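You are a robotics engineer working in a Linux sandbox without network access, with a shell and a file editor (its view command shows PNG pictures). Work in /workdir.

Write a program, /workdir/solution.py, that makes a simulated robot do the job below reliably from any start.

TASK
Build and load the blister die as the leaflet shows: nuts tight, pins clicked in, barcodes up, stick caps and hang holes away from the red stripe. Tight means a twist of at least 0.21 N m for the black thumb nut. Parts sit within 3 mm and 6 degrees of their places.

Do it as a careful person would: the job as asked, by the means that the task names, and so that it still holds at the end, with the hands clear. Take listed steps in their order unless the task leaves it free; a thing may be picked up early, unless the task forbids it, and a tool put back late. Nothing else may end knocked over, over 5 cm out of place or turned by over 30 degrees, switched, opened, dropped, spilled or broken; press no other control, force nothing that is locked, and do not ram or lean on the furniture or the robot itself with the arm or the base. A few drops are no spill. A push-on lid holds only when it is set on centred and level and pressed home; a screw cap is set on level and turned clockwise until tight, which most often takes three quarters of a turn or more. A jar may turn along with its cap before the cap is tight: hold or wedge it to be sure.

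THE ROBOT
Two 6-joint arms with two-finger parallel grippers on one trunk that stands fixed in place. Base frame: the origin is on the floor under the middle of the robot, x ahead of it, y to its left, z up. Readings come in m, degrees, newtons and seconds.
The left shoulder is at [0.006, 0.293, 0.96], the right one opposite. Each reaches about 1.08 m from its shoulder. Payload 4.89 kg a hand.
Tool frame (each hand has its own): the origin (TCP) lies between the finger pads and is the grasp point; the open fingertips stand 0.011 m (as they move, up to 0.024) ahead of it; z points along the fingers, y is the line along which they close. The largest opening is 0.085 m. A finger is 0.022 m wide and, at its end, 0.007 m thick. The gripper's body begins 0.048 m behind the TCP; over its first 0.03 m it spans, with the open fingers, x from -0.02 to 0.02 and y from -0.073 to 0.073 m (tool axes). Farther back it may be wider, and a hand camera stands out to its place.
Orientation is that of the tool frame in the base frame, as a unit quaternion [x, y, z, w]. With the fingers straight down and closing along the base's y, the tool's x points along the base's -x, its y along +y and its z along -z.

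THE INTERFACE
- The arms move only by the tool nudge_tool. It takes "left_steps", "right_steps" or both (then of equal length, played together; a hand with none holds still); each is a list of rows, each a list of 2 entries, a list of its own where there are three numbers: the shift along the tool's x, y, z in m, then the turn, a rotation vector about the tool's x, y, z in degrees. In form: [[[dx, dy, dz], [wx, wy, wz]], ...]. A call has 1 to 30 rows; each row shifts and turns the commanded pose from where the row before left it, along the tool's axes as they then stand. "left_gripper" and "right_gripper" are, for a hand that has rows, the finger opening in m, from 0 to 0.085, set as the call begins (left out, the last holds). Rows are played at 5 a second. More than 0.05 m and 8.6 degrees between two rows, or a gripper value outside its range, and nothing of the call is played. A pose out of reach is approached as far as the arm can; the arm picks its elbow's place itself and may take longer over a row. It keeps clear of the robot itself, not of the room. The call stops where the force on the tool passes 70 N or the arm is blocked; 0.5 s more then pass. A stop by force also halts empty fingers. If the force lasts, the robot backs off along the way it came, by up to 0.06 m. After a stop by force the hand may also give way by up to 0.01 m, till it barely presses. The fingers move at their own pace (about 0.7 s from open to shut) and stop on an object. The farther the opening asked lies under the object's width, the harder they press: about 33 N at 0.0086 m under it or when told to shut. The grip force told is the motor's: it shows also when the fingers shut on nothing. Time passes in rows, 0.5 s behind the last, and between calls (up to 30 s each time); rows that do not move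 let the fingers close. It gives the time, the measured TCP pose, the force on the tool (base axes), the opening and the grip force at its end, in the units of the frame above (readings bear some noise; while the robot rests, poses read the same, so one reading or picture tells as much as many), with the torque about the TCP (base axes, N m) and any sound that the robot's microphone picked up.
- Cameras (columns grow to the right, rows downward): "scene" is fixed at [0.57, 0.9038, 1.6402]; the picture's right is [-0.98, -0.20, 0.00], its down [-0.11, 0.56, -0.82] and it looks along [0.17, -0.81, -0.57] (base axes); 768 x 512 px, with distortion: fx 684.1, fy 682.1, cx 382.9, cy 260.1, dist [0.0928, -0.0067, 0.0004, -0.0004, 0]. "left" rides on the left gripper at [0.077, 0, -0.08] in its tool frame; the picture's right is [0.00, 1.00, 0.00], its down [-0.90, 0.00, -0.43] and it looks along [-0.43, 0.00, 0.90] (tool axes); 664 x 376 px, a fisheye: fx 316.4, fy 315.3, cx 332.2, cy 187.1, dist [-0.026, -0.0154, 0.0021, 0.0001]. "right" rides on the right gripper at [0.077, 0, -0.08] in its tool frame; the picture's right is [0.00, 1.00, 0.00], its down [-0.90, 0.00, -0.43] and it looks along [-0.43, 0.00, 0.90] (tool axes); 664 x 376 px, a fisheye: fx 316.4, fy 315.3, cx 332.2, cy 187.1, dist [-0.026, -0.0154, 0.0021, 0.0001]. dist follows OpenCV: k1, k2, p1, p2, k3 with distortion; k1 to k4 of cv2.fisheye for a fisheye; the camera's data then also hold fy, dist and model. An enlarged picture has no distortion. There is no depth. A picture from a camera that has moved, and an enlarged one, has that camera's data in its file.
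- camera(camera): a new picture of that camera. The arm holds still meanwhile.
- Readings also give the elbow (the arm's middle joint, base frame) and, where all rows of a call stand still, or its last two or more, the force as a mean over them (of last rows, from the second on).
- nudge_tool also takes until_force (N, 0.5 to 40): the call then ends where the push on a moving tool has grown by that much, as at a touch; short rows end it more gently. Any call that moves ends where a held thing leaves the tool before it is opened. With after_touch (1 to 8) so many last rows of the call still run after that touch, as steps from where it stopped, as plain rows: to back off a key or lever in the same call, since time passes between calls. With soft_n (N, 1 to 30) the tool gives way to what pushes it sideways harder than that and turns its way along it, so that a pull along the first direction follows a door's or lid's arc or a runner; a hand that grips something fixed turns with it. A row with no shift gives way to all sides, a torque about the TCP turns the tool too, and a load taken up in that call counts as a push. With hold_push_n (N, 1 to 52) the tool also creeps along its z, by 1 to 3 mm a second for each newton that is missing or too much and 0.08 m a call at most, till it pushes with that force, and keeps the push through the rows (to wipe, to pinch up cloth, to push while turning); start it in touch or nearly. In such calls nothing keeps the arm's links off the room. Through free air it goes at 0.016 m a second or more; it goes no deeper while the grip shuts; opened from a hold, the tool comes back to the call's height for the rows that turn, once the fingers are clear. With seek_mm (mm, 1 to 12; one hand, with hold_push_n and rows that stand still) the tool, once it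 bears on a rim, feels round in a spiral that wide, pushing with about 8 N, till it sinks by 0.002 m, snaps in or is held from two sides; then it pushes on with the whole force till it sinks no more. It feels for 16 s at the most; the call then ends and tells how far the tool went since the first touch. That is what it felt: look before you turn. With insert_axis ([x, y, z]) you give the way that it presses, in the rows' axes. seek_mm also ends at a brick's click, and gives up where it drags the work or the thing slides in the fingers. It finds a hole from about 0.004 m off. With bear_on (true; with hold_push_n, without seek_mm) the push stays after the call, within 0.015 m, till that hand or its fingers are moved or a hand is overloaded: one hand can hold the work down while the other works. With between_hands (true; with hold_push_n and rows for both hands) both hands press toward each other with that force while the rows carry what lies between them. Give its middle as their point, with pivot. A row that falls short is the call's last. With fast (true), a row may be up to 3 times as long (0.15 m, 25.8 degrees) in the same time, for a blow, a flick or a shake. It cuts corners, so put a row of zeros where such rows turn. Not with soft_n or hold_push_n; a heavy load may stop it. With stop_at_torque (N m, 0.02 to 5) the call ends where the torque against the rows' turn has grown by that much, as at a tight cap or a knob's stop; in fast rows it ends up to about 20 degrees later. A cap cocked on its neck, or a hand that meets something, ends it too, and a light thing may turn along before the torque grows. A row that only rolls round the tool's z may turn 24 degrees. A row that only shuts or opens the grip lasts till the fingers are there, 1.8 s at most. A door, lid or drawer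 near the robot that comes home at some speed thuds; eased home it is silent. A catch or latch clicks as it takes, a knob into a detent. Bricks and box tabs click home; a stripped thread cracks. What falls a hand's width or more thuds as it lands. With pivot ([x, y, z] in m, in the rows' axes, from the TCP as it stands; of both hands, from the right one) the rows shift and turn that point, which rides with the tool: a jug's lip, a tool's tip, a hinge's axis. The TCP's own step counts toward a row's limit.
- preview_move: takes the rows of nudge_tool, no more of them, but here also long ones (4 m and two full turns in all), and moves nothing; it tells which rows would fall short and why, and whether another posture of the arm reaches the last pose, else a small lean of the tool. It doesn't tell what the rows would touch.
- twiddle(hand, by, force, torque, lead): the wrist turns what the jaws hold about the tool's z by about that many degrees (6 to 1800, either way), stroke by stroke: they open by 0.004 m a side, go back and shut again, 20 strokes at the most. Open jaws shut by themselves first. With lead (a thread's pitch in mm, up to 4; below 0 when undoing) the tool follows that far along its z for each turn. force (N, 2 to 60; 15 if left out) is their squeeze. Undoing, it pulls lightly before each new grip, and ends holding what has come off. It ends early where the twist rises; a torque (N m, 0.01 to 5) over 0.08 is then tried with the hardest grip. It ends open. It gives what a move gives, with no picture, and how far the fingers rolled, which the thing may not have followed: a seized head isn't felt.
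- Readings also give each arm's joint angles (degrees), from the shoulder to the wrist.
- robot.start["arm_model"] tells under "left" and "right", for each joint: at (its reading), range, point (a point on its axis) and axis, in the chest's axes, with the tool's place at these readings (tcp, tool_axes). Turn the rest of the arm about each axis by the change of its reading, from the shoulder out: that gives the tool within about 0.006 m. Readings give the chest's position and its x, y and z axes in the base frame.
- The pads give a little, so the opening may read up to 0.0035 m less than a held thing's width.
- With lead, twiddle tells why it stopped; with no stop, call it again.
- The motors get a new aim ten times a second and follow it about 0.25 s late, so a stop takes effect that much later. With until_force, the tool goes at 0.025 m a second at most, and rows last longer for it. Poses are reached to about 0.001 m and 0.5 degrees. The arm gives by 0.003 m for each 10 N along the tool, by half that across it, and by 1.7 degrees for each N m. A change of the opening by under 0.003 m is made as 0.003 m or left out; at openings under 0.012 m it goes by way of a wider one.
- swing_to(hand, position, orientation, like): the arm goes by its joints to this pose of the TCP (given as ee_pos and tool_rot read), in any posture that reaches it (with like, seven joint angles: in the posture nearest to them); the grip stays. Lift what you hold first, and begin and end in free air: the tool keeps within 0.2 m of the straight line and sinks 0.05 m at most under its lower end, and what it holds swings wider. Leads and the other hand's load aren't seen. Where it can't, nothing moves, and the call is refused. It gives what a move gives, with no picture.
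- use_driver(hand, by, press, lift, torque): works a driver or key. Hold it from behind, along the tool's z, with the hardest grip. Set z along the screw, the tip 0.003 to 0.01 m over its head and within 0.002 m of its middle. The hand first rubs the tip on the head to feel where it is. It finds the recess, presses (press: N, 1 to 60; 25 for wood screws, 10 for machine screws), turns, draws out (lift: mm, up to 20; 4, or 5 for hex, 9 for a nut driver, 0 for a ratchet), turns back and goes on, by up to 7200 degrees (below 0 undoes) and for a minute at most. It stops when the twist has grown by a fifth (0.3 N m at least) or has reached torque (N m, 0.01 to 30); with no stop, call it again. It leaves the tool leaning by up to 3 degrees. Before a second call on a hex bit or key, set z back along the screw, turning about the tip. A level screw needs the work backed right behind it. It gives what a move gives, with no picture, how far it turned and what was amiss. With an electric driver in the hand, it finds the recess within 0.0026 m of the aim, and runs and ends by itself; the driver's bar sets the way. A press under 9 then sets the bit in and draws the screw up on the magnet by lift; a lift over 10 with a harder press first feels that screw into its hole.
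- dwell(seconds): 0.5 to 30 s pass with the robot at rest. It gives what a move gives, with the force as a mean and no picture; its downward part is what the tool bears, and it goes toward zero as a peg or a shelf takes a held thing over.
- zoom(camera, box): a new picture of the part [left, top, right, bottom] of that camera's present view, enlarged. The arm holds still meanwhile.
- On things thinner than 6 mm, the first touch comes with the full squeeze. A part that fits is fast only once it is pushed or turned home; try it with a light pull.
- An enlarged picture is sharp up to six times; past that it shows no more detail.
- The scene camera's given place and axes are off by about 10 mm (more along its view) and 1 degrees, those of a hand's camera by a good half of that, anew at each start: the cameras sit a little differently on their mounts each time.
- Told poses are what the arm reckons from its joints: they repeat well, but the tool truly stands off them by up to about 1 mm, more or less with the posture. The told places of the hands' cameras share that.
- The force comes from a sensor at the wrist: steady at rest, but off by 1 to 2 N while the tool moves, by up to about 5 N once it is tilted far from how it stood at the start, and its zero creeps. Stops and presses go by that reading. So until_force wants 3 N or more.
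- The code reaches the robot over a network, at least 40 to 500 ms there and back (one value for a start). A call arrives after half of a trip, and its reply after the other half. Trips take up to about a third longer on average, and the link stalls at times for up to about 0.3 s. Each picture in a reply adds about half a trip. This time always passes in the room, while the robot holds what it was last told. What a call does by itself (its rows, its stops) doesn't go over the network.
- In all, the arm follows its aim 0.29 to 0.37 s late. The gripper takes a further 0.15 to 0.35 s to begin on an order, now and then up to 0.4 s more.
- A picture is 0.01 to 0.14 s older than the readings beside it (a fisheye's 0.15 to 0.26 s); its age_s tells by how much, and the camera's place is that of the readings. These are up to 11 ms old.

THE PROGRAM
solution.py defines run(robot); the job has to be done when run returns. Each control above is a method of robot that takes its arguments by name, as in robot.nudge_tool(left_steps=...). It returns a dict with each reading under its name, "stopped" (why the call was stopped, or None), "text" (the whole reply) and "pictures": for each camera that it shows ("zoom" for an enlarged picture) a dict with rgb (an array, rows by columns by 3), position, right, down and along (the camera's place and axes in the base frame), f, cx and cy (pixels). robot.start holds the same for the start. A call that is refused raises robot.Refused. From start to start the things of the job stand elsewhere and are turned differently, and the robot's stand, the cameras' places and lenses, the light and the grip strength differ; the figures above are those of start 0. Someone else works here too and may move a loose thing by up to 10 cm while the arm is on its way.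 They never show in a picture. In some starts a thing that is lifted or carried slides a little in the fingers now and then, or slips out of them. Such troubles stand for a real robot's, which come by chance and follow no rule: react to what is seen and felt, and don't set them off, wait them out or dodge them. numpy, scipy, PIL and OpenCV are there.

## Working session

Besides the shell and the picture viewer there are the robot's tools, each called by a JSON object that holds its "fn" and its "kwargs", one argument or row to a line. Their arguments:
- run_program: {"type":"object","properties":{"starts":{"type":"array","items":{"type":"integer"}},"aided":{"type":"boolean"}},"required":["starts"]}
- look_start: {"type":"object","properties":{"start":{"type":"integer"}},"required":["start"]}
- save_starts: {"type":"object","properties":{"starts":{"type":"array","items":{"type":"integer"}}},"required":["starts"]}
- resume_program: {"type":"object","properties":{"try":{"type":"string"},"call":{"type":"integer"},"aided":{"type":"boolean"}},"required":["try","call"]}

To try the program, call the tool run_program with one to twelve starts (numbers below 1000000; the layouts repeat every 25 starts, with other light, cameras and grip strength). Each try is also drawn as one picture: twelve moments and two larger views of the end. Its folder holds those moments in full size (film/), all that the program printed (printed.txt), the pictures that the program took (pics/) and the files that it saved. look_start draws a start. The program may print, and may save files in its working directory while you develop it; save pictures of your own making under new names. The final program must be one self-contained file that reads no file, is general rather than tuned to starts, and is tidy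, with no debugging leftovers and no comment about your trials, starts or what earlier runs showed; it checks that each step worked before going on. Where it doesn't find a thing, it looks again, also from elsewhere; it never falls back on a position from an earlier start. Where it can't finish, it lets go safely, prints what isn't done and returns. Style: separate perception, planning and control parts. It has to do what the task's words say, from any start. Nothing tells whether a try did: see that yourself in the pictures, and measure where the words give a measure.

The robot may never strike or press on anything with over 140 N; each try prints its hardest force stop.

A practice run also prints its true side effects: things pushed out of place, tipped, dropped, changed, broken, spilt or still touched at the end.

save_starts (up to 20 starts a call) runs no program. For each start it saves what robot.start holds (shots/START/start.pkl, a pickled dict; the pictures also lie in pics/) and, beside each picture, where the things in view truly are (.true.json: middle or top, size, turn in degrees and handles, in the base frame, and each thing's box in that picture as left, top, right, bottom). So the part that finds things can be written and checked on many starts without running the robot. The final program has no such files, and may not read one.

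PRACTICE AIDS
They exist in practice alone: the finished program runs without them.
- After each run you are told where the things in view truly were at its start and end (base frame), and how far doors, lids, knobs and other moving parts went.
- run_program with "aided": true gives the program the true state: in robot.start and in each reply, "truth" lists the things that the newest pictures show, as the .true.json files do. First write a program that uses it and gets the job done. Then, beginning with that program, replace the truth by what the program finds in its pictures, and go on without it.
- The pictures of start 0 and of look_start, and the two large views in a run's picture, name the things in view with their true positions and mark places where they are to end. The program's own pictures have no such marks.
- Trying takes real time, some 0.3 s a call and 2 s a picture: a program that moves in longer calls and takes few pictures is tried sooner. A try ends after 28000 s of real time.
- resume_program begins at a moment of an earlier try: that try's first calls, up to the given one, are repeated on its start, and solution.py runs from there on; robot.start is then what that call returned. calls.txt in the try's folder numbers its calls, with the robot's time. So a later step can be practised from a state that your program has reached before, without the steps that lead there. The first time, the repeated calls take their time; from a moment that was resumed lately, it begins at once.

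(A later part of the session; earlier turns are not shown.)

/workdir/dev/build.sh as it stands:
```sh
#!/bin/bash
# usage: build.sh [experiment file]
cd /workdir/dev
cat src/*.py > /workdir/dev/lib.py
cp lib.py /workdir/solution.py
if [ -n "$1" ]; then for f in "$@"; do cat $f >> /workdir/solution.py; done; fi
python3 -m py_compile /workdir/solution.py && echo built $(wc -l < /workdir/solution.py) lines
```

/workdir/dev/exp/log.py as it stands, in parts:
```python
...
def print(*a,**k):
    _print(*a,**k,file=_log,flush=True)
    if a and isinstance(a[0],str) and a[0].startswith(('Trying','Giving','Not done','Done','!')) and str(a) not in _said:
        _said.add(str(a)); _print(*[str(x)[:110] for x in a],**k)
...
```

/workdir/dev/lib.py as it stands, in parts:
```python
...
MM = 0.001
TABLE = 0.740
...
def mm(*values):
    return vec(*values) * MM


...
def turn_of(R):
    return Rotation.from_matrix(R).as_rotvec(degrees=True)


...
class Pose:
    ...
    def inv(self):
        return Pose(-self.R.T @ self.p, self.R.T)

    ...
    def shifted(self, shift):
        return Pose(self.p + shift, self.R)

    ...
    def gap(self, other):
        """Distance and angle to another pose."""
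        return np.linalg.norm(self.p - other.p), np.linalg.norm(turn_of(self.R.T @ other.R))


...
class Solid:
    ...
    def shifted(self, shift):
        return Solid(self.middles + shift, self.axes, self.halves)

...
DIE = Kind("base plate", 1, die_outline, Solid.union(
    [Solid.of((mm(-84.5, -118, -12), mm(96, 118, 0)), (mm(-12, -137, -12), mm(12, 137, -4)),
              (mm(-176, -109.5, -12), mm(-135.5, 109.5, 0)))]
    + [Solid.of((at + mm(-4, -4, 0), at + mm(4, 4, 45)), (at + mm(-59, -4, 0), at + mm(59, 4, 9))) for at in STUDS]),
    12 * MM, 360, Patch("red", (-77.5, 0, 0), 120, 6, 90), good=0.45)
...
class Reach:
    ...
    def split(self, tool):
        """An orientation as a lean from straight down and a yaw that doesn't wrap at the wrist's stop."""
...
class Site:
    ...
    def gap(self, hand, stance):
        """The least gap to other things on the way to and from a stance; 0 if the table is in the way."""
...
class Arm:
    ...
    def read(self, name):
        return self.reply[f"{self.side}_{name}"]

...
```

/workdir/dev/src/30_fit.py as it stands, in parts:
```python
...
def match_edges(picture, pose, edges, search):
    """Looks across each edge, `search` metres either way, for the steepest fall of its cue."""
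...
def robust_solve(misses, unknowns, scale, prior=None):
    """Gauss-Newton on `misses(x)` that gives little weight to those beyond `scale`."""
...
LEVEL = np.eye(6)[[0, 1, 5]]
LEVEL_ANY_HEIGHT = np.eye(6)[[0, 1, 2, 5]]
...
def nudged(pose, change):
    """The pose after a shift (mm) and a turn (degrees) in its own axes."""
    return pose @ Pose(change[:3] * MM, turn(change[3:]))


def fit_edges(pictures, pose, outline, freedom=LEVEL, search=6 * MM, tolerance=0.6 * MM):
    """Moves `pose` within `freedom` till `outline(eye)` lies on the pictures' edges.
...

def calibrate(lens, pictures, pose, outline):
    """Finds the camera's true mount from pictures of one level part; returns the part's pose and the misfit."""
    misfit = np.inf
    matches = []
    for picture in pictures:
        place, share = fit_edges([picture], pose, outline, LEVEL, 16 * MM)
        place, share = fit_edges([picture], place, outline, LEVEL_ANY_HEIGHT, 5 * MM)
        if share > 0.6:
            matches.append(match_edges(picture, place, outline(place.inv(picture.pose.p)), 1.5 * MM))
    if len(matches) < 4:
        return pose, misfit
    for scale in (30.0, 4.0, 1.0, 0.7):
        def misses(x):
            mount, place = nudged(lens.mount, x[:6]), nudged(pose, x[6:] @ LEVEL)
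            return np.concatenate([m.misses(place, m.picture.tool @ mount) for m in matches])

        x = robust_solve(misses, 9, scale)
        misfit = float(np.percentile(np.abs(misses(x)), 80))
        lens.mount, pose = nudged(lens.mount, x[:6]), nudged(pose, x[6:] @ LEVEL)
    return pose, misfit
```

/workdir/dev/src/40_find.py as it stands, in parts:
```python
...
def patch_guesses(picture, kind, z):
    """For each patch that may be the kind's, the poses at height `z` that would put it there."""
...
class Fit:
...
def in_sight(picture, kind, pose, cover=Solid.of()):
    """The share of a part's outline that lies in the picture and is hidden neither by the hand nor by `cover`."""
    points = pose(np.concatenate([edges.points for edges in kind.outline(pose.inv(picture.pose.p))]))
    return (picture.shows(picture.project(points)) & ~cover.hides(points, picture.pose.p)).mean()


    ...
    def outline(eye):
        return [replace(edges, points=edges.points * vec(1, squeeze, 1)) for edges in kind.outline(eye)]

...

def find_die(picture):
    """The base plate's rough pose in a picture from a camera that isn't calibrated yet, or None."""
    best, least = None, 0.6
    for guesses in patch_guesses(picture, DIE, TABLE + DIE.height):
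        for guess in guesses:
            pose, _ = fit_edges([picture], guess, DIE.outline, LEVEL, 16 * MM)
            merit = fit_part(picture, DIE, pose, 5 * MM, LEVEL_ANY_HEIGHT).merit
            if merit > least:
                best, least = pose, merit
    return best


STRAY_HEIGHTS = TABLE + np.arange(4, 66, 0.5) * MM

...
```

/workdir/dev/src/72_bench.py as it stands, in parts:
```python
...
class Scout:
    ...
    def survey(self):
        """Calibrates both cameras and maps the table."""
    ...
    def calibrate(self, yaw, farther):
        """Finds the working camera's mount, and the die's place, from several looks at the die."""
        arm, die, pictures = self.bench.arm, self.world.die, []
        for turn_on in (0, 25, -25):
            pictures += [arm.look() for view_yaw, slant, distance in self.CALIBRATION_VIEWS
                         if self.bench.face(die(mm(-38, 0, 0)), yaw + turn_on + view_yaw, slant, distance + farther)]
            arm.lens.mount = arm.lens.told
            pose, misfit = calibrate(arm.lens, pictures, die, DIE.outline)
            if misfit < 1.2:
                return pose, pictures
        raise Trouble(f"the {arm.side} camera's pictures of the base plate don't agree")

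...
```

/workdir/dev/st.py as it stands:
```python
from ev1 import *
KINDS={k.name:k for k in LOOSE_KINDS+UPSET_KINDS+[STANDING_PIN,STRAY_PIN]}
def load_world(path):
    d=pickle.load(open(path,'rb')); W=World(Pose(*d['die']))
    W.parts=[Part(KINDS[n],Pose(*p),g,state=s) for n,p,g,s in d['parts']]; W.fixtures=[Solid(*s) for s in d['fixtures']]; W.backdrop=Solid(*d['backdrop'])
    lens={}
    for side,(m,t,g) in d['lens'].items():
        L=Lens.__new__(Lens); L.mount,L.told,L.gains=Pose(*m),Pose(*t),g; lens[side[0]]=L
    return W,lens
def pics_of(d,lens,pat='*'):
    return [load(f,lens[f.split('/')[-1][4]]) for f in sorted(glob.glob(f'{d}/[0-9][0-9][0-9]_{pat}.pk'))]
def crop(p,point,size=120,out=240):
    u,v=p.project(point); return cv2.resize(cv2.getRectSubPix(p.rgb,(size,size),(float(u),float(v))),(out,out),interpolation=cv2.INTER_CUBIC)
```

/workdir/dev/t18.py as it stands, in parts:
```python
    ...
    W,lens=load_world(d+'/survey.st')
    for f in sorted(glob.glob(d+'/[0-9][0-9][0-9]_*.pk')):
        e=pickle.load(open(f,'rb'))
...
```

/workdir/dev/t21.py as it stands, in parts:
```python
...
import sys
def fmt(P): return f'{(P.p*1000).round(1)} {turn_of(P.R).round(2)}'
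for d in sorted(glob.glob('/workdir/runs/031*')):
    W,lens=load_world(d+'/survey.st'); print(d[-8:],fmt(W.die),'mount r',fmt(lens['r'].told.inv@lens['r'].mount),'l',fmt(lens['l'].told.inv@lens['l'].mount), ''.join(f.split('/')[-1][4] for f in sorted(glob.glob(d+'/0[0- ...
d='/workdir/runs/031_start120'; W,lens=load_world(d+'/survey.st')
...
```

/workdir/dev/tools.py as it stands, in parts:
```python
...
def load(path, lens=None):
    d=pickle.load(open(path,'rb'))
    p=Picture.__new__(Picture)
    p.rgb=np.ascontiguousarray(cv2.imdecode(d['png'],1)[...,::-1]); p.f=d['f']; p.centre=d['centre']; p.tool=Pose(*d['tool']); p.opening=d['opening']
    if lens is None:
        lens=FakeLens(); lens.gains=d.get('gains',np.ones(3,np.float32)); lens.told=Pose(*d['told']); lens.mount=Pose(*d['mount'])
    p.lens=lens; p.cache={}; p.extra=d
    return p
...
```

```bash
cd /workdir/dev; python - <<'E'
def sub(p,a,b):
    s=open(p).read(); assert s.count(a)==1,(p,a,s.count(a)); open(p,'w').write(s.replace(a,b))
s=open('src/30_fit.py').read()
s=s[:s.index('def calibrate(')]+'''def fit_uncalibrated(picture, pose, outline):
    """Fits a level part in a picture from a camera that may stand some centimetres off along its view."""
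    best = (pose, 0.0)
    for off in mm(0, -14, 14, -28, 28, -42, 42):
        if best[1] < 0.85:
            place, _ = fit_edges([picture], pose.shifted(off * picture.pose.R[:, 2]), outline, LEVEL, 16 * MM)
            best = max(best, fit_edges([picture], place, outline, LEVEL_ANY_HEIGHT, 5 * MM), key=lambda fit: fit[1])
    return best


def calibrate(lens, pictures, pose, outline):
    """Finds the camera's true mount from pictures of one level part.

    Returns the part's pose, and how far at most any but the worst of the pictures then shows it from there."""
    for _ in range(2):
        fits = [(picture, *fit_uncalibrated(picture, pose, outline)) for picture in pictures]
        matches = [match_edges(picture, place, outline(place.inv(picture.pose.p)), 1.5 * MM)
                   for picture, place, share in fits if share > 0.6]
        if len(matches) < 5:
            return pose, np.inf
        for scale in (30.0, 4.0, 1.0, 0.7):
            def misses(x):
                mount, place = nudged(lens.mount, x[:6]), nudged(pose, x[6:] @ LEVEL)
                return np.concatenate([m.misses(place, m.picture.tool @ mount) for m in matches])

            x = robust_solve(misses, 9, scale)
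            lens.mount, pose = nudged(lens.mount, x[:6]), nudged(pose, x[6:] @ LEVEL)
    fits = [fit_edges([picture], pose, outline) for picture in pictures]
    return pose, np.percentile([place.gap(pose)[0] if share > 0.6 else 1.0 for place, share in fits], 80, method="lower")
'''
open('src/30_fit.py','w').write(s)
s=open('src/40_find.py').read()
a=s.index('def find_die('); b=s.index('STRAY_HEIGHTS =')
s=s[:a]+'''def find_die(picture):
    """The base plate's rough pose in a picture from a camera that isn't calibrated yet, or None."""
    best, least, z, view = None, 0.6, TABLE + DIE.height, picture.pose.R[:, 2]
    for guesses in patch_guesses(picture, DIE, z):
        for guess in guesses:
            pose, share = fit_uncalibrated(picture, guess, DIE.outline)
            merit = Fit(pose, share, in_sight(picture, DIE, pose)).merit
            if merit > least:
                best, least = pose.shifted(view * (z - pose.p[2]) / view[2]), merit
    return best


'''+s[b:]
open('src/40_find.py','w').write(s)
sub('src/72_bench.py','if misfit < 1.2:','if misfit < 1.2 * MM:')
E
./build.sh; cat > t22.py <<'E'
from st import *
import sys,os,time
def fmt(P): return f'{(P.p*1000).round(1)} {turn_of(P.R).round(2)}'
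for d in sorted(glob.glob('/workdir/runs/'+sys.argv[1])):
    if not os.path.exists(d+'/survey.st'): continue
    W,lens=load_world(d+'/survey.st'); L=lens['r']; L.mount=L.told; t=time.time()
    fs=sorted(glob.glob(d+'/[0-9][0-9][0-9]_*.pk')); nr=[f.split('/')[-1][4] for f in fs].index('l')
    pics=[load(f,L) for f in fs[:nr]]
    k=next(i for i,p in enumerate(pics) if find_die(p)); die=find_die(pics[k]); cal=pics[k+1:k+8]
    P,m=calibrate(L,cal,die,DIE.outline); out=f'{d[-8:]} old {W.die.yaw:5.2f} k{k} new {(P.p[:2]*1000).round(1)} {P.yaw:5.2f} m={m*1000:.2f}'
    wide=[p for p in pics[-6:] if in_sight(p,DIE,P)>0.5]
    Q,m=calibrate(L,cal+wide,P,DIE.outline); out+=f' | +{len(wide)} {(Q.p[:2]*1000).round(1)} {Q.yaw:5.2f} m={m*1000:.2f}'
    L=lens['l']; L.mount=L.told; lp=[load(f,L) for f in fs[nr:nr+11] if '_l_' in f]
    Q,m=calibrate(L,lp[4:],P,DIE.outline); print(out,f'| L {len(lp)-4} {(Q.p[:2]*1000).round(1)} {Q.yaw:5.2f} m={m*1000:.2f} {time.time()-t:.0f}s',flush=True)
E
(python t22.py '02[2-5]*' > /tmp/c1.txt 2>&1 &) ; python t22.py '03[01]*'; sleep 45; cat /tmp/c1.txt
```

```text
built 2312 lines
0_start1 old  0.22 k0 new [ 855.4 -200.8]  0.24 m=0.17 | +3 [ 855.4 -201. ] -0.08 m=0.23 | L 7 [ 854.5 -201.2]  0.31 m=0.11 8s
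0_start7 old -0.11 k0 new [ 806.  -249.8] -0.15 m=0.22 | +3 [ 805.9 -249.7] -0.05 m=0.25 | L 7 [ 805.9 -249.3]  0.03 m=0.18 8s
start105 old -0.00 k0 new [ 805.4 -250.2] -0.00 m=0.14 | +3 [ 805.4 -250.2] -0.01 m=0.19 | L 7 [ 805.3 -249.9]  0.16 m=0.10 6s
start108 old -0.01 k0 new [ 806.1 -199. ] -0.02 m=0.18 | +3 [ 806.1 -199. ]  0.05 m=0.28 | L 7 [ 806.2 -199.7] -0.27 m=0.21 5s
start110 old -0.20 k0 new [ 805.5 -301.1] -0.21 m=0.37 | +3 [ 805.4 -301. ] -0.04 m=0.53 | L 7 [ 805.2 -300.8]  0.19 m=0.29 7s
start111 old  0.24 k0 new [ 805.9 -249.6]  0.23 m=0.19 | +3 [ 805.9 -249.7]  0.08 m=0.17 | L 7 [ 806.5 -249.7]  0.25 m=0.15 8s
start114 old -0.12 k0 new [ 804.7 -249.5] -0.14 m=0.31 | +3 [ 804.7 -249.4] -0.01 m=0.32 | L 7 [ 805.4 -248.6]  0.18 m=0.11 8s
start118 old  0.15 k0 new [ 904.9 -200.8]  0.14 m=0.23 | +3 [ 904.9 -200.9] -0.06 m=0.35 | L 7 [ 905.3 -200.9] -0.11 m=0.28 11s
start120 old -2.03 k0 new [ 805.8 -250.8]  0.30 m=0.15 | +3 [ 805.7 -250.9] -0.01 m=0.24 | L 7 [ 805.8 -250. ]  0.19 m=0.11 15s
start121 old  0.11 k0 new [ 856.7 -200.4]  0.13 m=0.22 | +3 [ 856.7 -200.5] -0.02 m=0.31 | L 7 [ 855.3 -200.5]  0.24 m=0.28 5s
start122 old  0.12 k0 new [ 854.7 -200.5]  0.14 m=0.14 | +3 [ 854.7 -200.6] -0.08 m=0.27 | L 7 [ 854.8 -198.5]  0.06 m=0.23 9s
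start124 old  0.03 k0 new [ 806.3 -250.7]  0.05 m=0.16 | +3 [ 806.2 -250.7]  0.01 m=0.22 | L 7 [ 805.5 -251. ]  0.22 m=0.14 13s
_start58 old  0.12 k0 new [ 806.  -200.5]  0.13 m=0.23 | +3 [ 806.  -200.5]  0.07 m=0.44 | L 7 [ 805.2 -200.9]  0.04 m=0.16 4s
_start59 old  0.05 k0 new [ 856.  -200.5]  0.05 m=0.17 | +3 [ 856.  -200.5] -0.00 m=0.35 | L 7 [ 855.5 -200.7]  0.19 m=0.22 5s
_start60 old  0.24 k0 new [ 805.4 -300.2]  0.24 m=0.30 | +3 [ 805.4 -300.3]  0.02 m=0.35 | L 7 [ 804.4 -299.4]  0.14 m=0.14 9s
_start61 old -0.06 k0 new [ 804.7 -250.1] -0.09 m=0.19 | +3 [ 804.7 -250. ]  0.01 m=0.21 | L 7 [ 805.1 -249.6]  0.07 m=0.19 8s
_start65 old  0.15 k0 new [ 805.4 -200.2]  0.18 m=0.14 | +3 [ 805.4 -200.3]  0.03 m=0.28 | L 7 [ 805.  -200.5]  0.20 m=0.18 5s
_start68 old -0.30 k0 new [ 905.5 -201. ] -0.35 m=0.15 | +3 [ 905.5 -200.9] -0.13 m=0.24 | L 7 [ 905.2 -201.2] -0.03 m=0.19 5s
_start71 old  0.16 k0 new [ 855.7 -199.6]  0.19 m=0.15 | +3 [ 855.7 -199.8] -0.07 m=0.20 | L 7 [ 855.6 -199.6]  0.31 m=0.17 5s
_start72 old -0.08 k0 new [ 855.  -200.7] -0.07 m=0.15 | +3 [ 855.  -200.6]  0.00 m=0.28 | L 7 [ 855.8 -199.8]  0.39 m=0.16 9s
_start74 old  0.08 k0 new [ 805.2 -250.3]  0.06 m=0.29 | +3 [ 805.2 -250.4] -0.07 m=0.35 | L 7 [ 805.2 -249.1]  0.57 m=0.15 8s
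_start75 old -0.13 k0 new [ 857.1 -200.7] -0.12 m=0.22 | +3 [ 857.1 -200.7] -0.10 m=0.21 | L 7 [ 856.1 -199.5]  0.43 m=0.35 11s
3_start4 old  0.16 k0 new [ 805. -249.]  0.22 m=0.24 | +3 [ 805.  -249.1]  0.07 m=0.38 | L 7 [ 804.8 -249.2]  0.15 m=0.25 13s
4_start4 old  0.10 k0 new [ 804.9 -249.1]  0.15 m=0.19 | +3 [ 804.9 -249.2]  0.00 m=0.36 | L 7 [ 804.8 -249.2]  0.35 m=0.23 9s
_start62 old  0.10 k0 new [ 805.7 -250.3]  0.12 m=0.11 | +3 [ 805.6 -250.3]  0.04 m=0.12 | L 7 [ 805.6 -250.1]  0.15 m=0.13 11s
_start63 old -0.27 k0 new [ 805.2 -200.3] -0.28 m=0.19 | +3 [ 805.2 -200.2] -0.07 m=0.25 | L 7 [ 805.6 -199.9]  0.05 m=0.30 5s
_start64 old -0.11 k0 new [ 805.6 -250.8] -0.10 m=0.22 | +3 [ 805.7 -250.7] -0.02 m=0.22 | L 7 [ 807.  -249.5]  0.16 m=0.20 12s
_start66 old -0.06 k0 new [ 855.  -200.5] -0.04 m=0.12 | +3 [ 855.  -200.6] -0.13 m=0.25 | L 7 [ 855.8 -199.2]  0.25 m=0.18 10s
_start67 old -0.08 k0 new [ 856.  -199.7] -0.11 m=0.53 | +3 [ 856.  -199.7] -0.10 m=0.62 | L 7 [ 855.8 -200.1]  0.30 m=0.09 8s
_start69 old  0.14 k0 new [ 854.9 -202.1]  0.08 m=0.18 | +3 [ 854.8 -202.2] -0.16 m=0.22 | L 7 [ 855.2 -200.3]  0.40 m=0.16 9s
```

```bash
cd /workdir/dev; wc -l src/*.py; awk 'length>120' /workdir/solution.py; cat src/00_header.py src/10_geometry.py src/20_camera.py
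```

```text
    15 src/00_header.py
   208 src/10_geometry.py
   103 src/20_camera.py
   202 src/30_fit.py
   172 src/35_parts.py
   173 src/40_find.py
   204 src/45_world.py
    64 src/50_kin.py
   212 src/55_grips.py
    96 src/57_relay.py
    50 src/60_paths.py
   149 src/70_control.py
   206 src/72_bench.py
   211 src/75_handling.py
   247 src/80_job.py
  2312 total
    return pose, np.percentile([place.gap(pose)[0] if share > 0.6 else 1.0 for place, share in fits], 80, method="lower")
"""Builds and loads the blister die.

The file has five parts: geometry, perception, planning, control and the job.
Lengths are in metres and angles in degrees, in the robot's base frame.
"""
from contextlib import suppress
from copy import copy
from dataclasses import dataclass, field, replace
from itertools import count, cycle, islice, product

import cv2
import numpy as np
from scipy import ndimage
from scipy.spatial.transform import Rotation


# ----------------------------------------------------------------------------
# Geometry
# ----------------------------------------------------------------------------

MM = 0.001
TABLE = 0.740
UP = np.array([0.0, 0.0, 1.0])
HAND_DOWN = np.diag([-1.0, 1.0, -1.0])


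def vec(*values):
    return np.array(values, float)


def mm(*values):
    return vec(*values) * MM


def unit(v):
    return v / np.linalg.norm(v)


def cross(a, b):
    return vec(a[1] * b[2] - a[2] * b[1], a[2] * b[0] - a[0] * b[2], a[0] * b[1] - a[1] * b[0])


def wrap(angle, period=360.0):
    return (angle + period / 2) % period - period / 2


def heading(angle):
    return vec(np.cos(np.radians(angle)), np.sin(np.radians(angle)), 0.0)


def bearing(v):
    return float(np.degrees(np.arctan2(v[1], v[0])))


def turn(rotvec):
    return Rotation.from_rotvec(rotvec, degrees=True).as_matrix()


def turn_of(R):
    return Rotation.from_matrix(R).as_rotvec(degrees=True)


def spin(angle):
    return turn(UP * angle)


@dataclass(frozen=True, eq=False)
class Pose:
    """A rigid placement; `a @ b` chains two, and `a(points)` maps points."""
    p: np.ndarray
    R: np.ndarray

    @staticmethod
    def level(x, y, z, yaw=0.0):
        return Pose(vec(x, y, z), spin(yaw))

    def __matmul__(self, other):
        return Pose(self.p + self.R @ other.p, self.R @ other.R)

    def __call__(self, points):
        return np.asarray(points) @ self.R.T + self.p

    @property
    def inv(self):
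        return Pose(-self.R.T @ self.p, self.R.T)

    @property
    def yaw(self):
        return bearing(self.R[:, 0])

    @property
    def lean(self):
        return float(np.degrees(np.arccos(min(1.0, abs(self.R[2, 2])))))

    @property
    def levelled(self):
        return Pose.level(*self.p, self.yaw)

    def shifted(self, shift):
        return Pose(self.p + shift, self.R)

    def raised(self, height):
        return self.shifted(UP * height)

    def at_height(self, z):
        return self.raised(z - self.p[2])

    def backed(self, distance):
        return self.shifted(-distance * self.R[:, 2])

    def gap(self, other):
        """Distance and angle to another pose."""
        return np.linalg.norm(self.p - other.p), np.linalg.norm(turn_of(self.R.T @ other.R))


def hand_pose(p, yaw=0.0, tilt=0.0):
    """Fingers down, the camera behind the heading `yaw`, the fingertips swung ahead by `tilt`."""
    return Pose(np.asarray(p, float), spin(yaw) @ turn(vec(0, -tilt, 0)) @ HAND_DOWN)


def box_corners(low, high):
    return np.array([[x, y, z] for x in (low[0], high[0]) for y in (low[1], high[1]) for z in (low[2], high[2])])


@dataclass(frozen=True, eq=False)
class Solid:
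    """A body made of boxes, each with its middle, its axes and its half sizes."""
    middles: np.ndarray
    axes: np.ndarray
    halves: np.ndarray

    @staticmethod
    def of(*boxes):
        """From boxes that are given by their low and high corners."""
        low, high = np.moveaxis(np.array(boxes, float).reshape(-1, 2, 3), 1, 0)
        return Solid((low + high) / 2, np.tile(np.eye(3), (len(low), 1, 1)), np.abs(high - low) / 2)

    @staticmethod
    def union(solids):
        solids = [Solid.of(), *solids]
        return Solid(*(np.concatenate([getattr(s, name) for s in solids]) for name in ("middles", "axes", "halves")))

    def at(self, pose):
        return Solid(pose(self.middles), pose.R @ self.axes, self.halves)

    def grown(self, margin):
        return Solid(self.middles, self.axes, self.halves + margin)

    def shifted(self, shift):
        return Solid(self.middles + shift, self.axes, self.halves)

    def only(self, kept):
        return Solid(self.middles[kept], self.axes[kept], self.halves[kept])

    def near(self, point, radius):
        return self.only(np.linalg.norm(self.middles - point, axis=1) - np.linalg.norm(self.halves, axis=1) < radius)

    def above(self, z):
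        return self.only(self.corners[:, 2].reshape(-1, 8).min(1) > z)

    @property
    def corners(self):
        local = self.halves[:, None] * box_corners(-np.ones(3), np.ones(3))
        return (local @ self.axes.swapaxes(1, 2) + self.middles[:, None]).reshape(-1, 3)

    def distance(self, points):
        """How far each point lies outside the body."""
        local = np.einsum("bij,...bi->...bj", self.axes, np.asarray(points)[..., None, :] - self.middles)
        return (np.abs(local) - self.halves).max(-1).min(-1, initial=1.0)

    def hides(self, points, eye):
        """Whether the body stands between each point, bar its first 2 mm of the way, and the eye."""
        lines = eye - points
        lines /= np.linalg.norm(lines, axis=-1, keepdims=True)
        starts = np.einsum("bij,...bi->...bj", self.axes, points[..., None, :] - self.middles)
        ways = np.einsum("bij,...i->...bj", self.axes, lines) + 1e-12
        crossings = np.stack([(side * self.halves - starts) / ways for side in (-1, 1)])
        return (crossings.max(0).min(-1) > np.maximum(crossings.min(0).max(-1), 2 * MM)).any(-1)

    def top(self, point):
        """The height of the body's top below a point; that of the table where it has none."""
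        heights = np.arange(TABLE + 0.5 * MM, point[2], MM)
        inside = self.distance(point * vec(1, 1, 0) + np.outer(heights, UP)) < 0
        return heights[inside].max(initial=TABLE - 0.5 * MM) + 0.5 * MM

    def clearance(self, other):
        """The gap to another body by separating axes; negative where they overlap."""
        apart = other.middles[None] - self.middles[:, None]
        spans = [np.einsum("bij,bj->bi", np.abs(s.axes), s.halves) for s in (self, other)]
        rough = (np.abs(apart) - spans[0][:, None] - spans[1][None]).max(-1)
        a, b = np.nonzero(rough < 0.03)
        mine, theirs = self.axes[a].swapaxes(1, 2), other.axes[b].swapaxes(1, 2)
        crossed = np.cross(mine[:, :, None], theirs[:, None]).reshape(-1, 9, 3)
        crossed /= np.maximum(np.linalg.norm(crossed, axis=2, keepdims=True), 1e-6)
        ways = np.concatenate([mine, theirs, crossed], 1)
        gaps = (np.abs(ways @ apart[a, b][..., None]) - np.abs(ways @ self.axes[a]) @ self.halves[a][..., None]
                - np.abs(ways @ other.axes[b]) @ other.halves[b][..., None])[..., 0]
        gaps[np.linalg.norm(ways, axis=2) < 0.5] = -1.0
        return float(gaps.max(1, initial=-1.0).min(initial=0.03))


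def fingertip(opening):
    """How far the fingertips stand ahead of the tool centre point; they swing on links."""
    return -0.0329 + np.sqrt(0.0572 ** 2 - (opening / 2 - 0.0053) ** 2)


HAND_BOXES_IN_VIEW = 8


def hand_boxes(opening, margin=0.0):
    """The hand as boxes (low and high corner) in the tool frame: fingers first, then body, camera and wrist."""
    inner, tip = opening / 2, fingertip(opening)
    finger = [((-0.011, inner, tip - 0.038), (0.011, inner + 0.0075, tip)),
              ((-0.0075, inner + 0.007, tip - 0.040), (0.0075, inner + 0.0135, tip - 0.006)),
              ((-0.0135, max(0.0, inner - 0.003), tip - 0.058), (0.0135, inner + 0.029, tip - 0.040)),
              ((-0.0195, 0.0, -0.095), (0.0195, min(0.073, 0.055 + 0.45 * inner), tip - 0.058))]
    boxes = [(vec(*low), vec(*high)) for low, high in finger]
    boxes += [(vec(low[0], -high[1], low[2]), vec(high[0], -low[1], high[2])) for low, high in finger]
    boxes += [(vec(-0.038, -0.040, -0.30), vec(0.038, 0.040, -0.085)),
              (vec(0.038, -0.020, -0.125), vec(0.103, 0.020, -0.072)),
              (vec(-0.060, -0.018, -0.125), vec(-0.038, 0.018, -0.078))]
    return [(low - margin, high + margin) for low, high in boxes]


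# ----------------------------------------------------------------------------
# Perception: pictures
# ----------------------------------------------------------------------------

def contrast(a, b):
    return (a - b) / (a + b + 16.0)


# Each cue: how it is got from red, green and blue, and the least fall over two pixels that counts as an edge.
CUES = {
    "red": (lambda r, g, b: contrast(r, g), 0.02),
    "yellow": (lambda r, g, b: contrast((r + g) / 2, b), 0.03),
    "light": (lambda r, g, b: np.log(r + g + b + 40.0), 0.04),
    "white": (lambda r, g, b: np.log(np.minimum(r, b) + 14.0), 0.04),
}


def sample(image, pixels):
    pixels = pixels.astype(np.float32)
    return cv2.remap(image, pixels[..., 0], pixels[..., 1], cv2.INTER_LINEAR, borderMode=cv2.BORDER_REPLICATE)


class Picture:
    """An enlarged (pinhole) hand-camera picture, with the place it was taken from."""

    def __init__(self, data, lens, opening):
        self.rgb = data["rgb"]
        self.f, self.centre = data["f"], vec(data["cx"], data["cy"])
        self.lens, self.opening = lens, opening
        self.tool = Lens.told_pose(data) @ lens.told.inv
        self.cache = {}

    def cue(self, name):
        if name not in self.cache:
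            smooth = cv2.GaussianBlur(self.rgb * self.lens.gains, (0, 0), max(0.7, self.f / 1400))
            self.cache[name] = CUES[name][0](*cv2.split(smooth))
        return self.cache[name]

    def shows(self, pixels):
        """Whether these pixels lie in the picture and aren't hidden by the hand."""
        if "clear" not in self.cache:
            clear = np.zeros(self.rgb.shape[:2], np.uint8)
            clear[2:-2, 2:-2] = 1
            for low, high in hand_boxes(self.opening, margin=1.5 * MM)[:HAND_BOXES_IN_VIEW]:
                corners = self.project(box_corners(low, high), self.lens.mount)
                cv2.fillConvexPoly(clear, cv2.convexHull(np.clip(corners, -3e4, 3e4).astype(np.int32)), 0)
            self.cache["clear"] = clear
        clear = self.cache["clear"]
        u, v = np.moveaxis(np.clip(np.rint(pixels), 0, vec(*clear.shape[::-1]) - 1).astype(int), -1, 0)
        return clear[v, u] > 0

    @property
    def pose(self):
        return self.tool @ self.lens.mount

    def project(self, points, pose=None):
        q = (pose or self.pose).inv(points)
        return q[..., :2] / np.maximum(q[..., 2:], 1e-4) * self.f + self.centre

    def on_plane(self, pixels, z):
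        pixels = (np.asarray(pixels, float) - self.centre) / self.f
        pose = self.pose
        rays = np.concatenate([pixels, np.ones_like(pixels[..., :1])], -1) @ pose.R.T
        return pose.p + rays * ((z - pose.p[2]) / rays[..., 2:])


class Lens:
    """A hand camera: its told mount, the mount found by calibration, its colour cast and its fisheye."""
    MAT_COLOUR = vec(0.755, 1.0, 0.80)

    def __init__(self, start, side):
        data, model = start["pictures"][side], start["arm_model"][side]
        axes = Rotation.from_matrix(np.array(model["tool_axes"]).T).as_matrix()
        self.told = Pose(np.array(start[side + "_ee_pos"]), axes).inv @ self.told_pose(data)
        self.mount, self.gains = self.told, np.ones(3, np.float32)
        self.focal, self.centre = vec(data["f"], data["fy"]), vec(data["cx"], data["cy"])
        self.dist, self.size = np.asarray(data["dist"]), vec(*data["rgb"].shape[1::-1])

    @staticmethod
    def told_pose(data):
        axes = np.stack([data["right"], data["down"], data["along"]], 1)
        return Pose(np.array(data["position"]), Rotation.from_matrix(axes).as_matrix())

    def balance(self, picture):
        """Takes the colour cast from a picture that mostly shows the green mat."""
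        colours = cv2.blur(picture.rgb, (5, 5))[60:420:4, 40:-40:4].reshape(-1, 3) + 1.0
        ratios = colours / colours[:, 1:2]
        greener = ratios[ratios[:, 0] <= np.median(ratios[:, 0])]
        self.gains = (self.MAT_COLOUR / np.median(greener, 0)).astype(np.float32)

    def box_round(self, tool, points, least=56):
        """The square part of the fisheye view that shows `points` when the hand is at `tool`."""
        q = (tool @ self.mount).inv(np.atleast_2d(points))
        r = np.maximum(np.hypot(q[:, 0], q[:, 1]), 1e-9)
        theta = np.arctan2(r, q[:, 2])
        bent = theta * np.polyval([*self.dist[::-1], 1.0], theta ** 2)
        pixels = q[:, :2] * (bent / r)[:, None] * self.focal + self.centre
        low, high = pixels.min(0), pixels.max(0)
        half = np.minimum(max((high - low).max(), least), self.size) / 2
        middle = np.clip((low + high) / 2, half, self.size - half)
        return [int(round(v)) for v in (*(middle - half), *(middle + half))]
```

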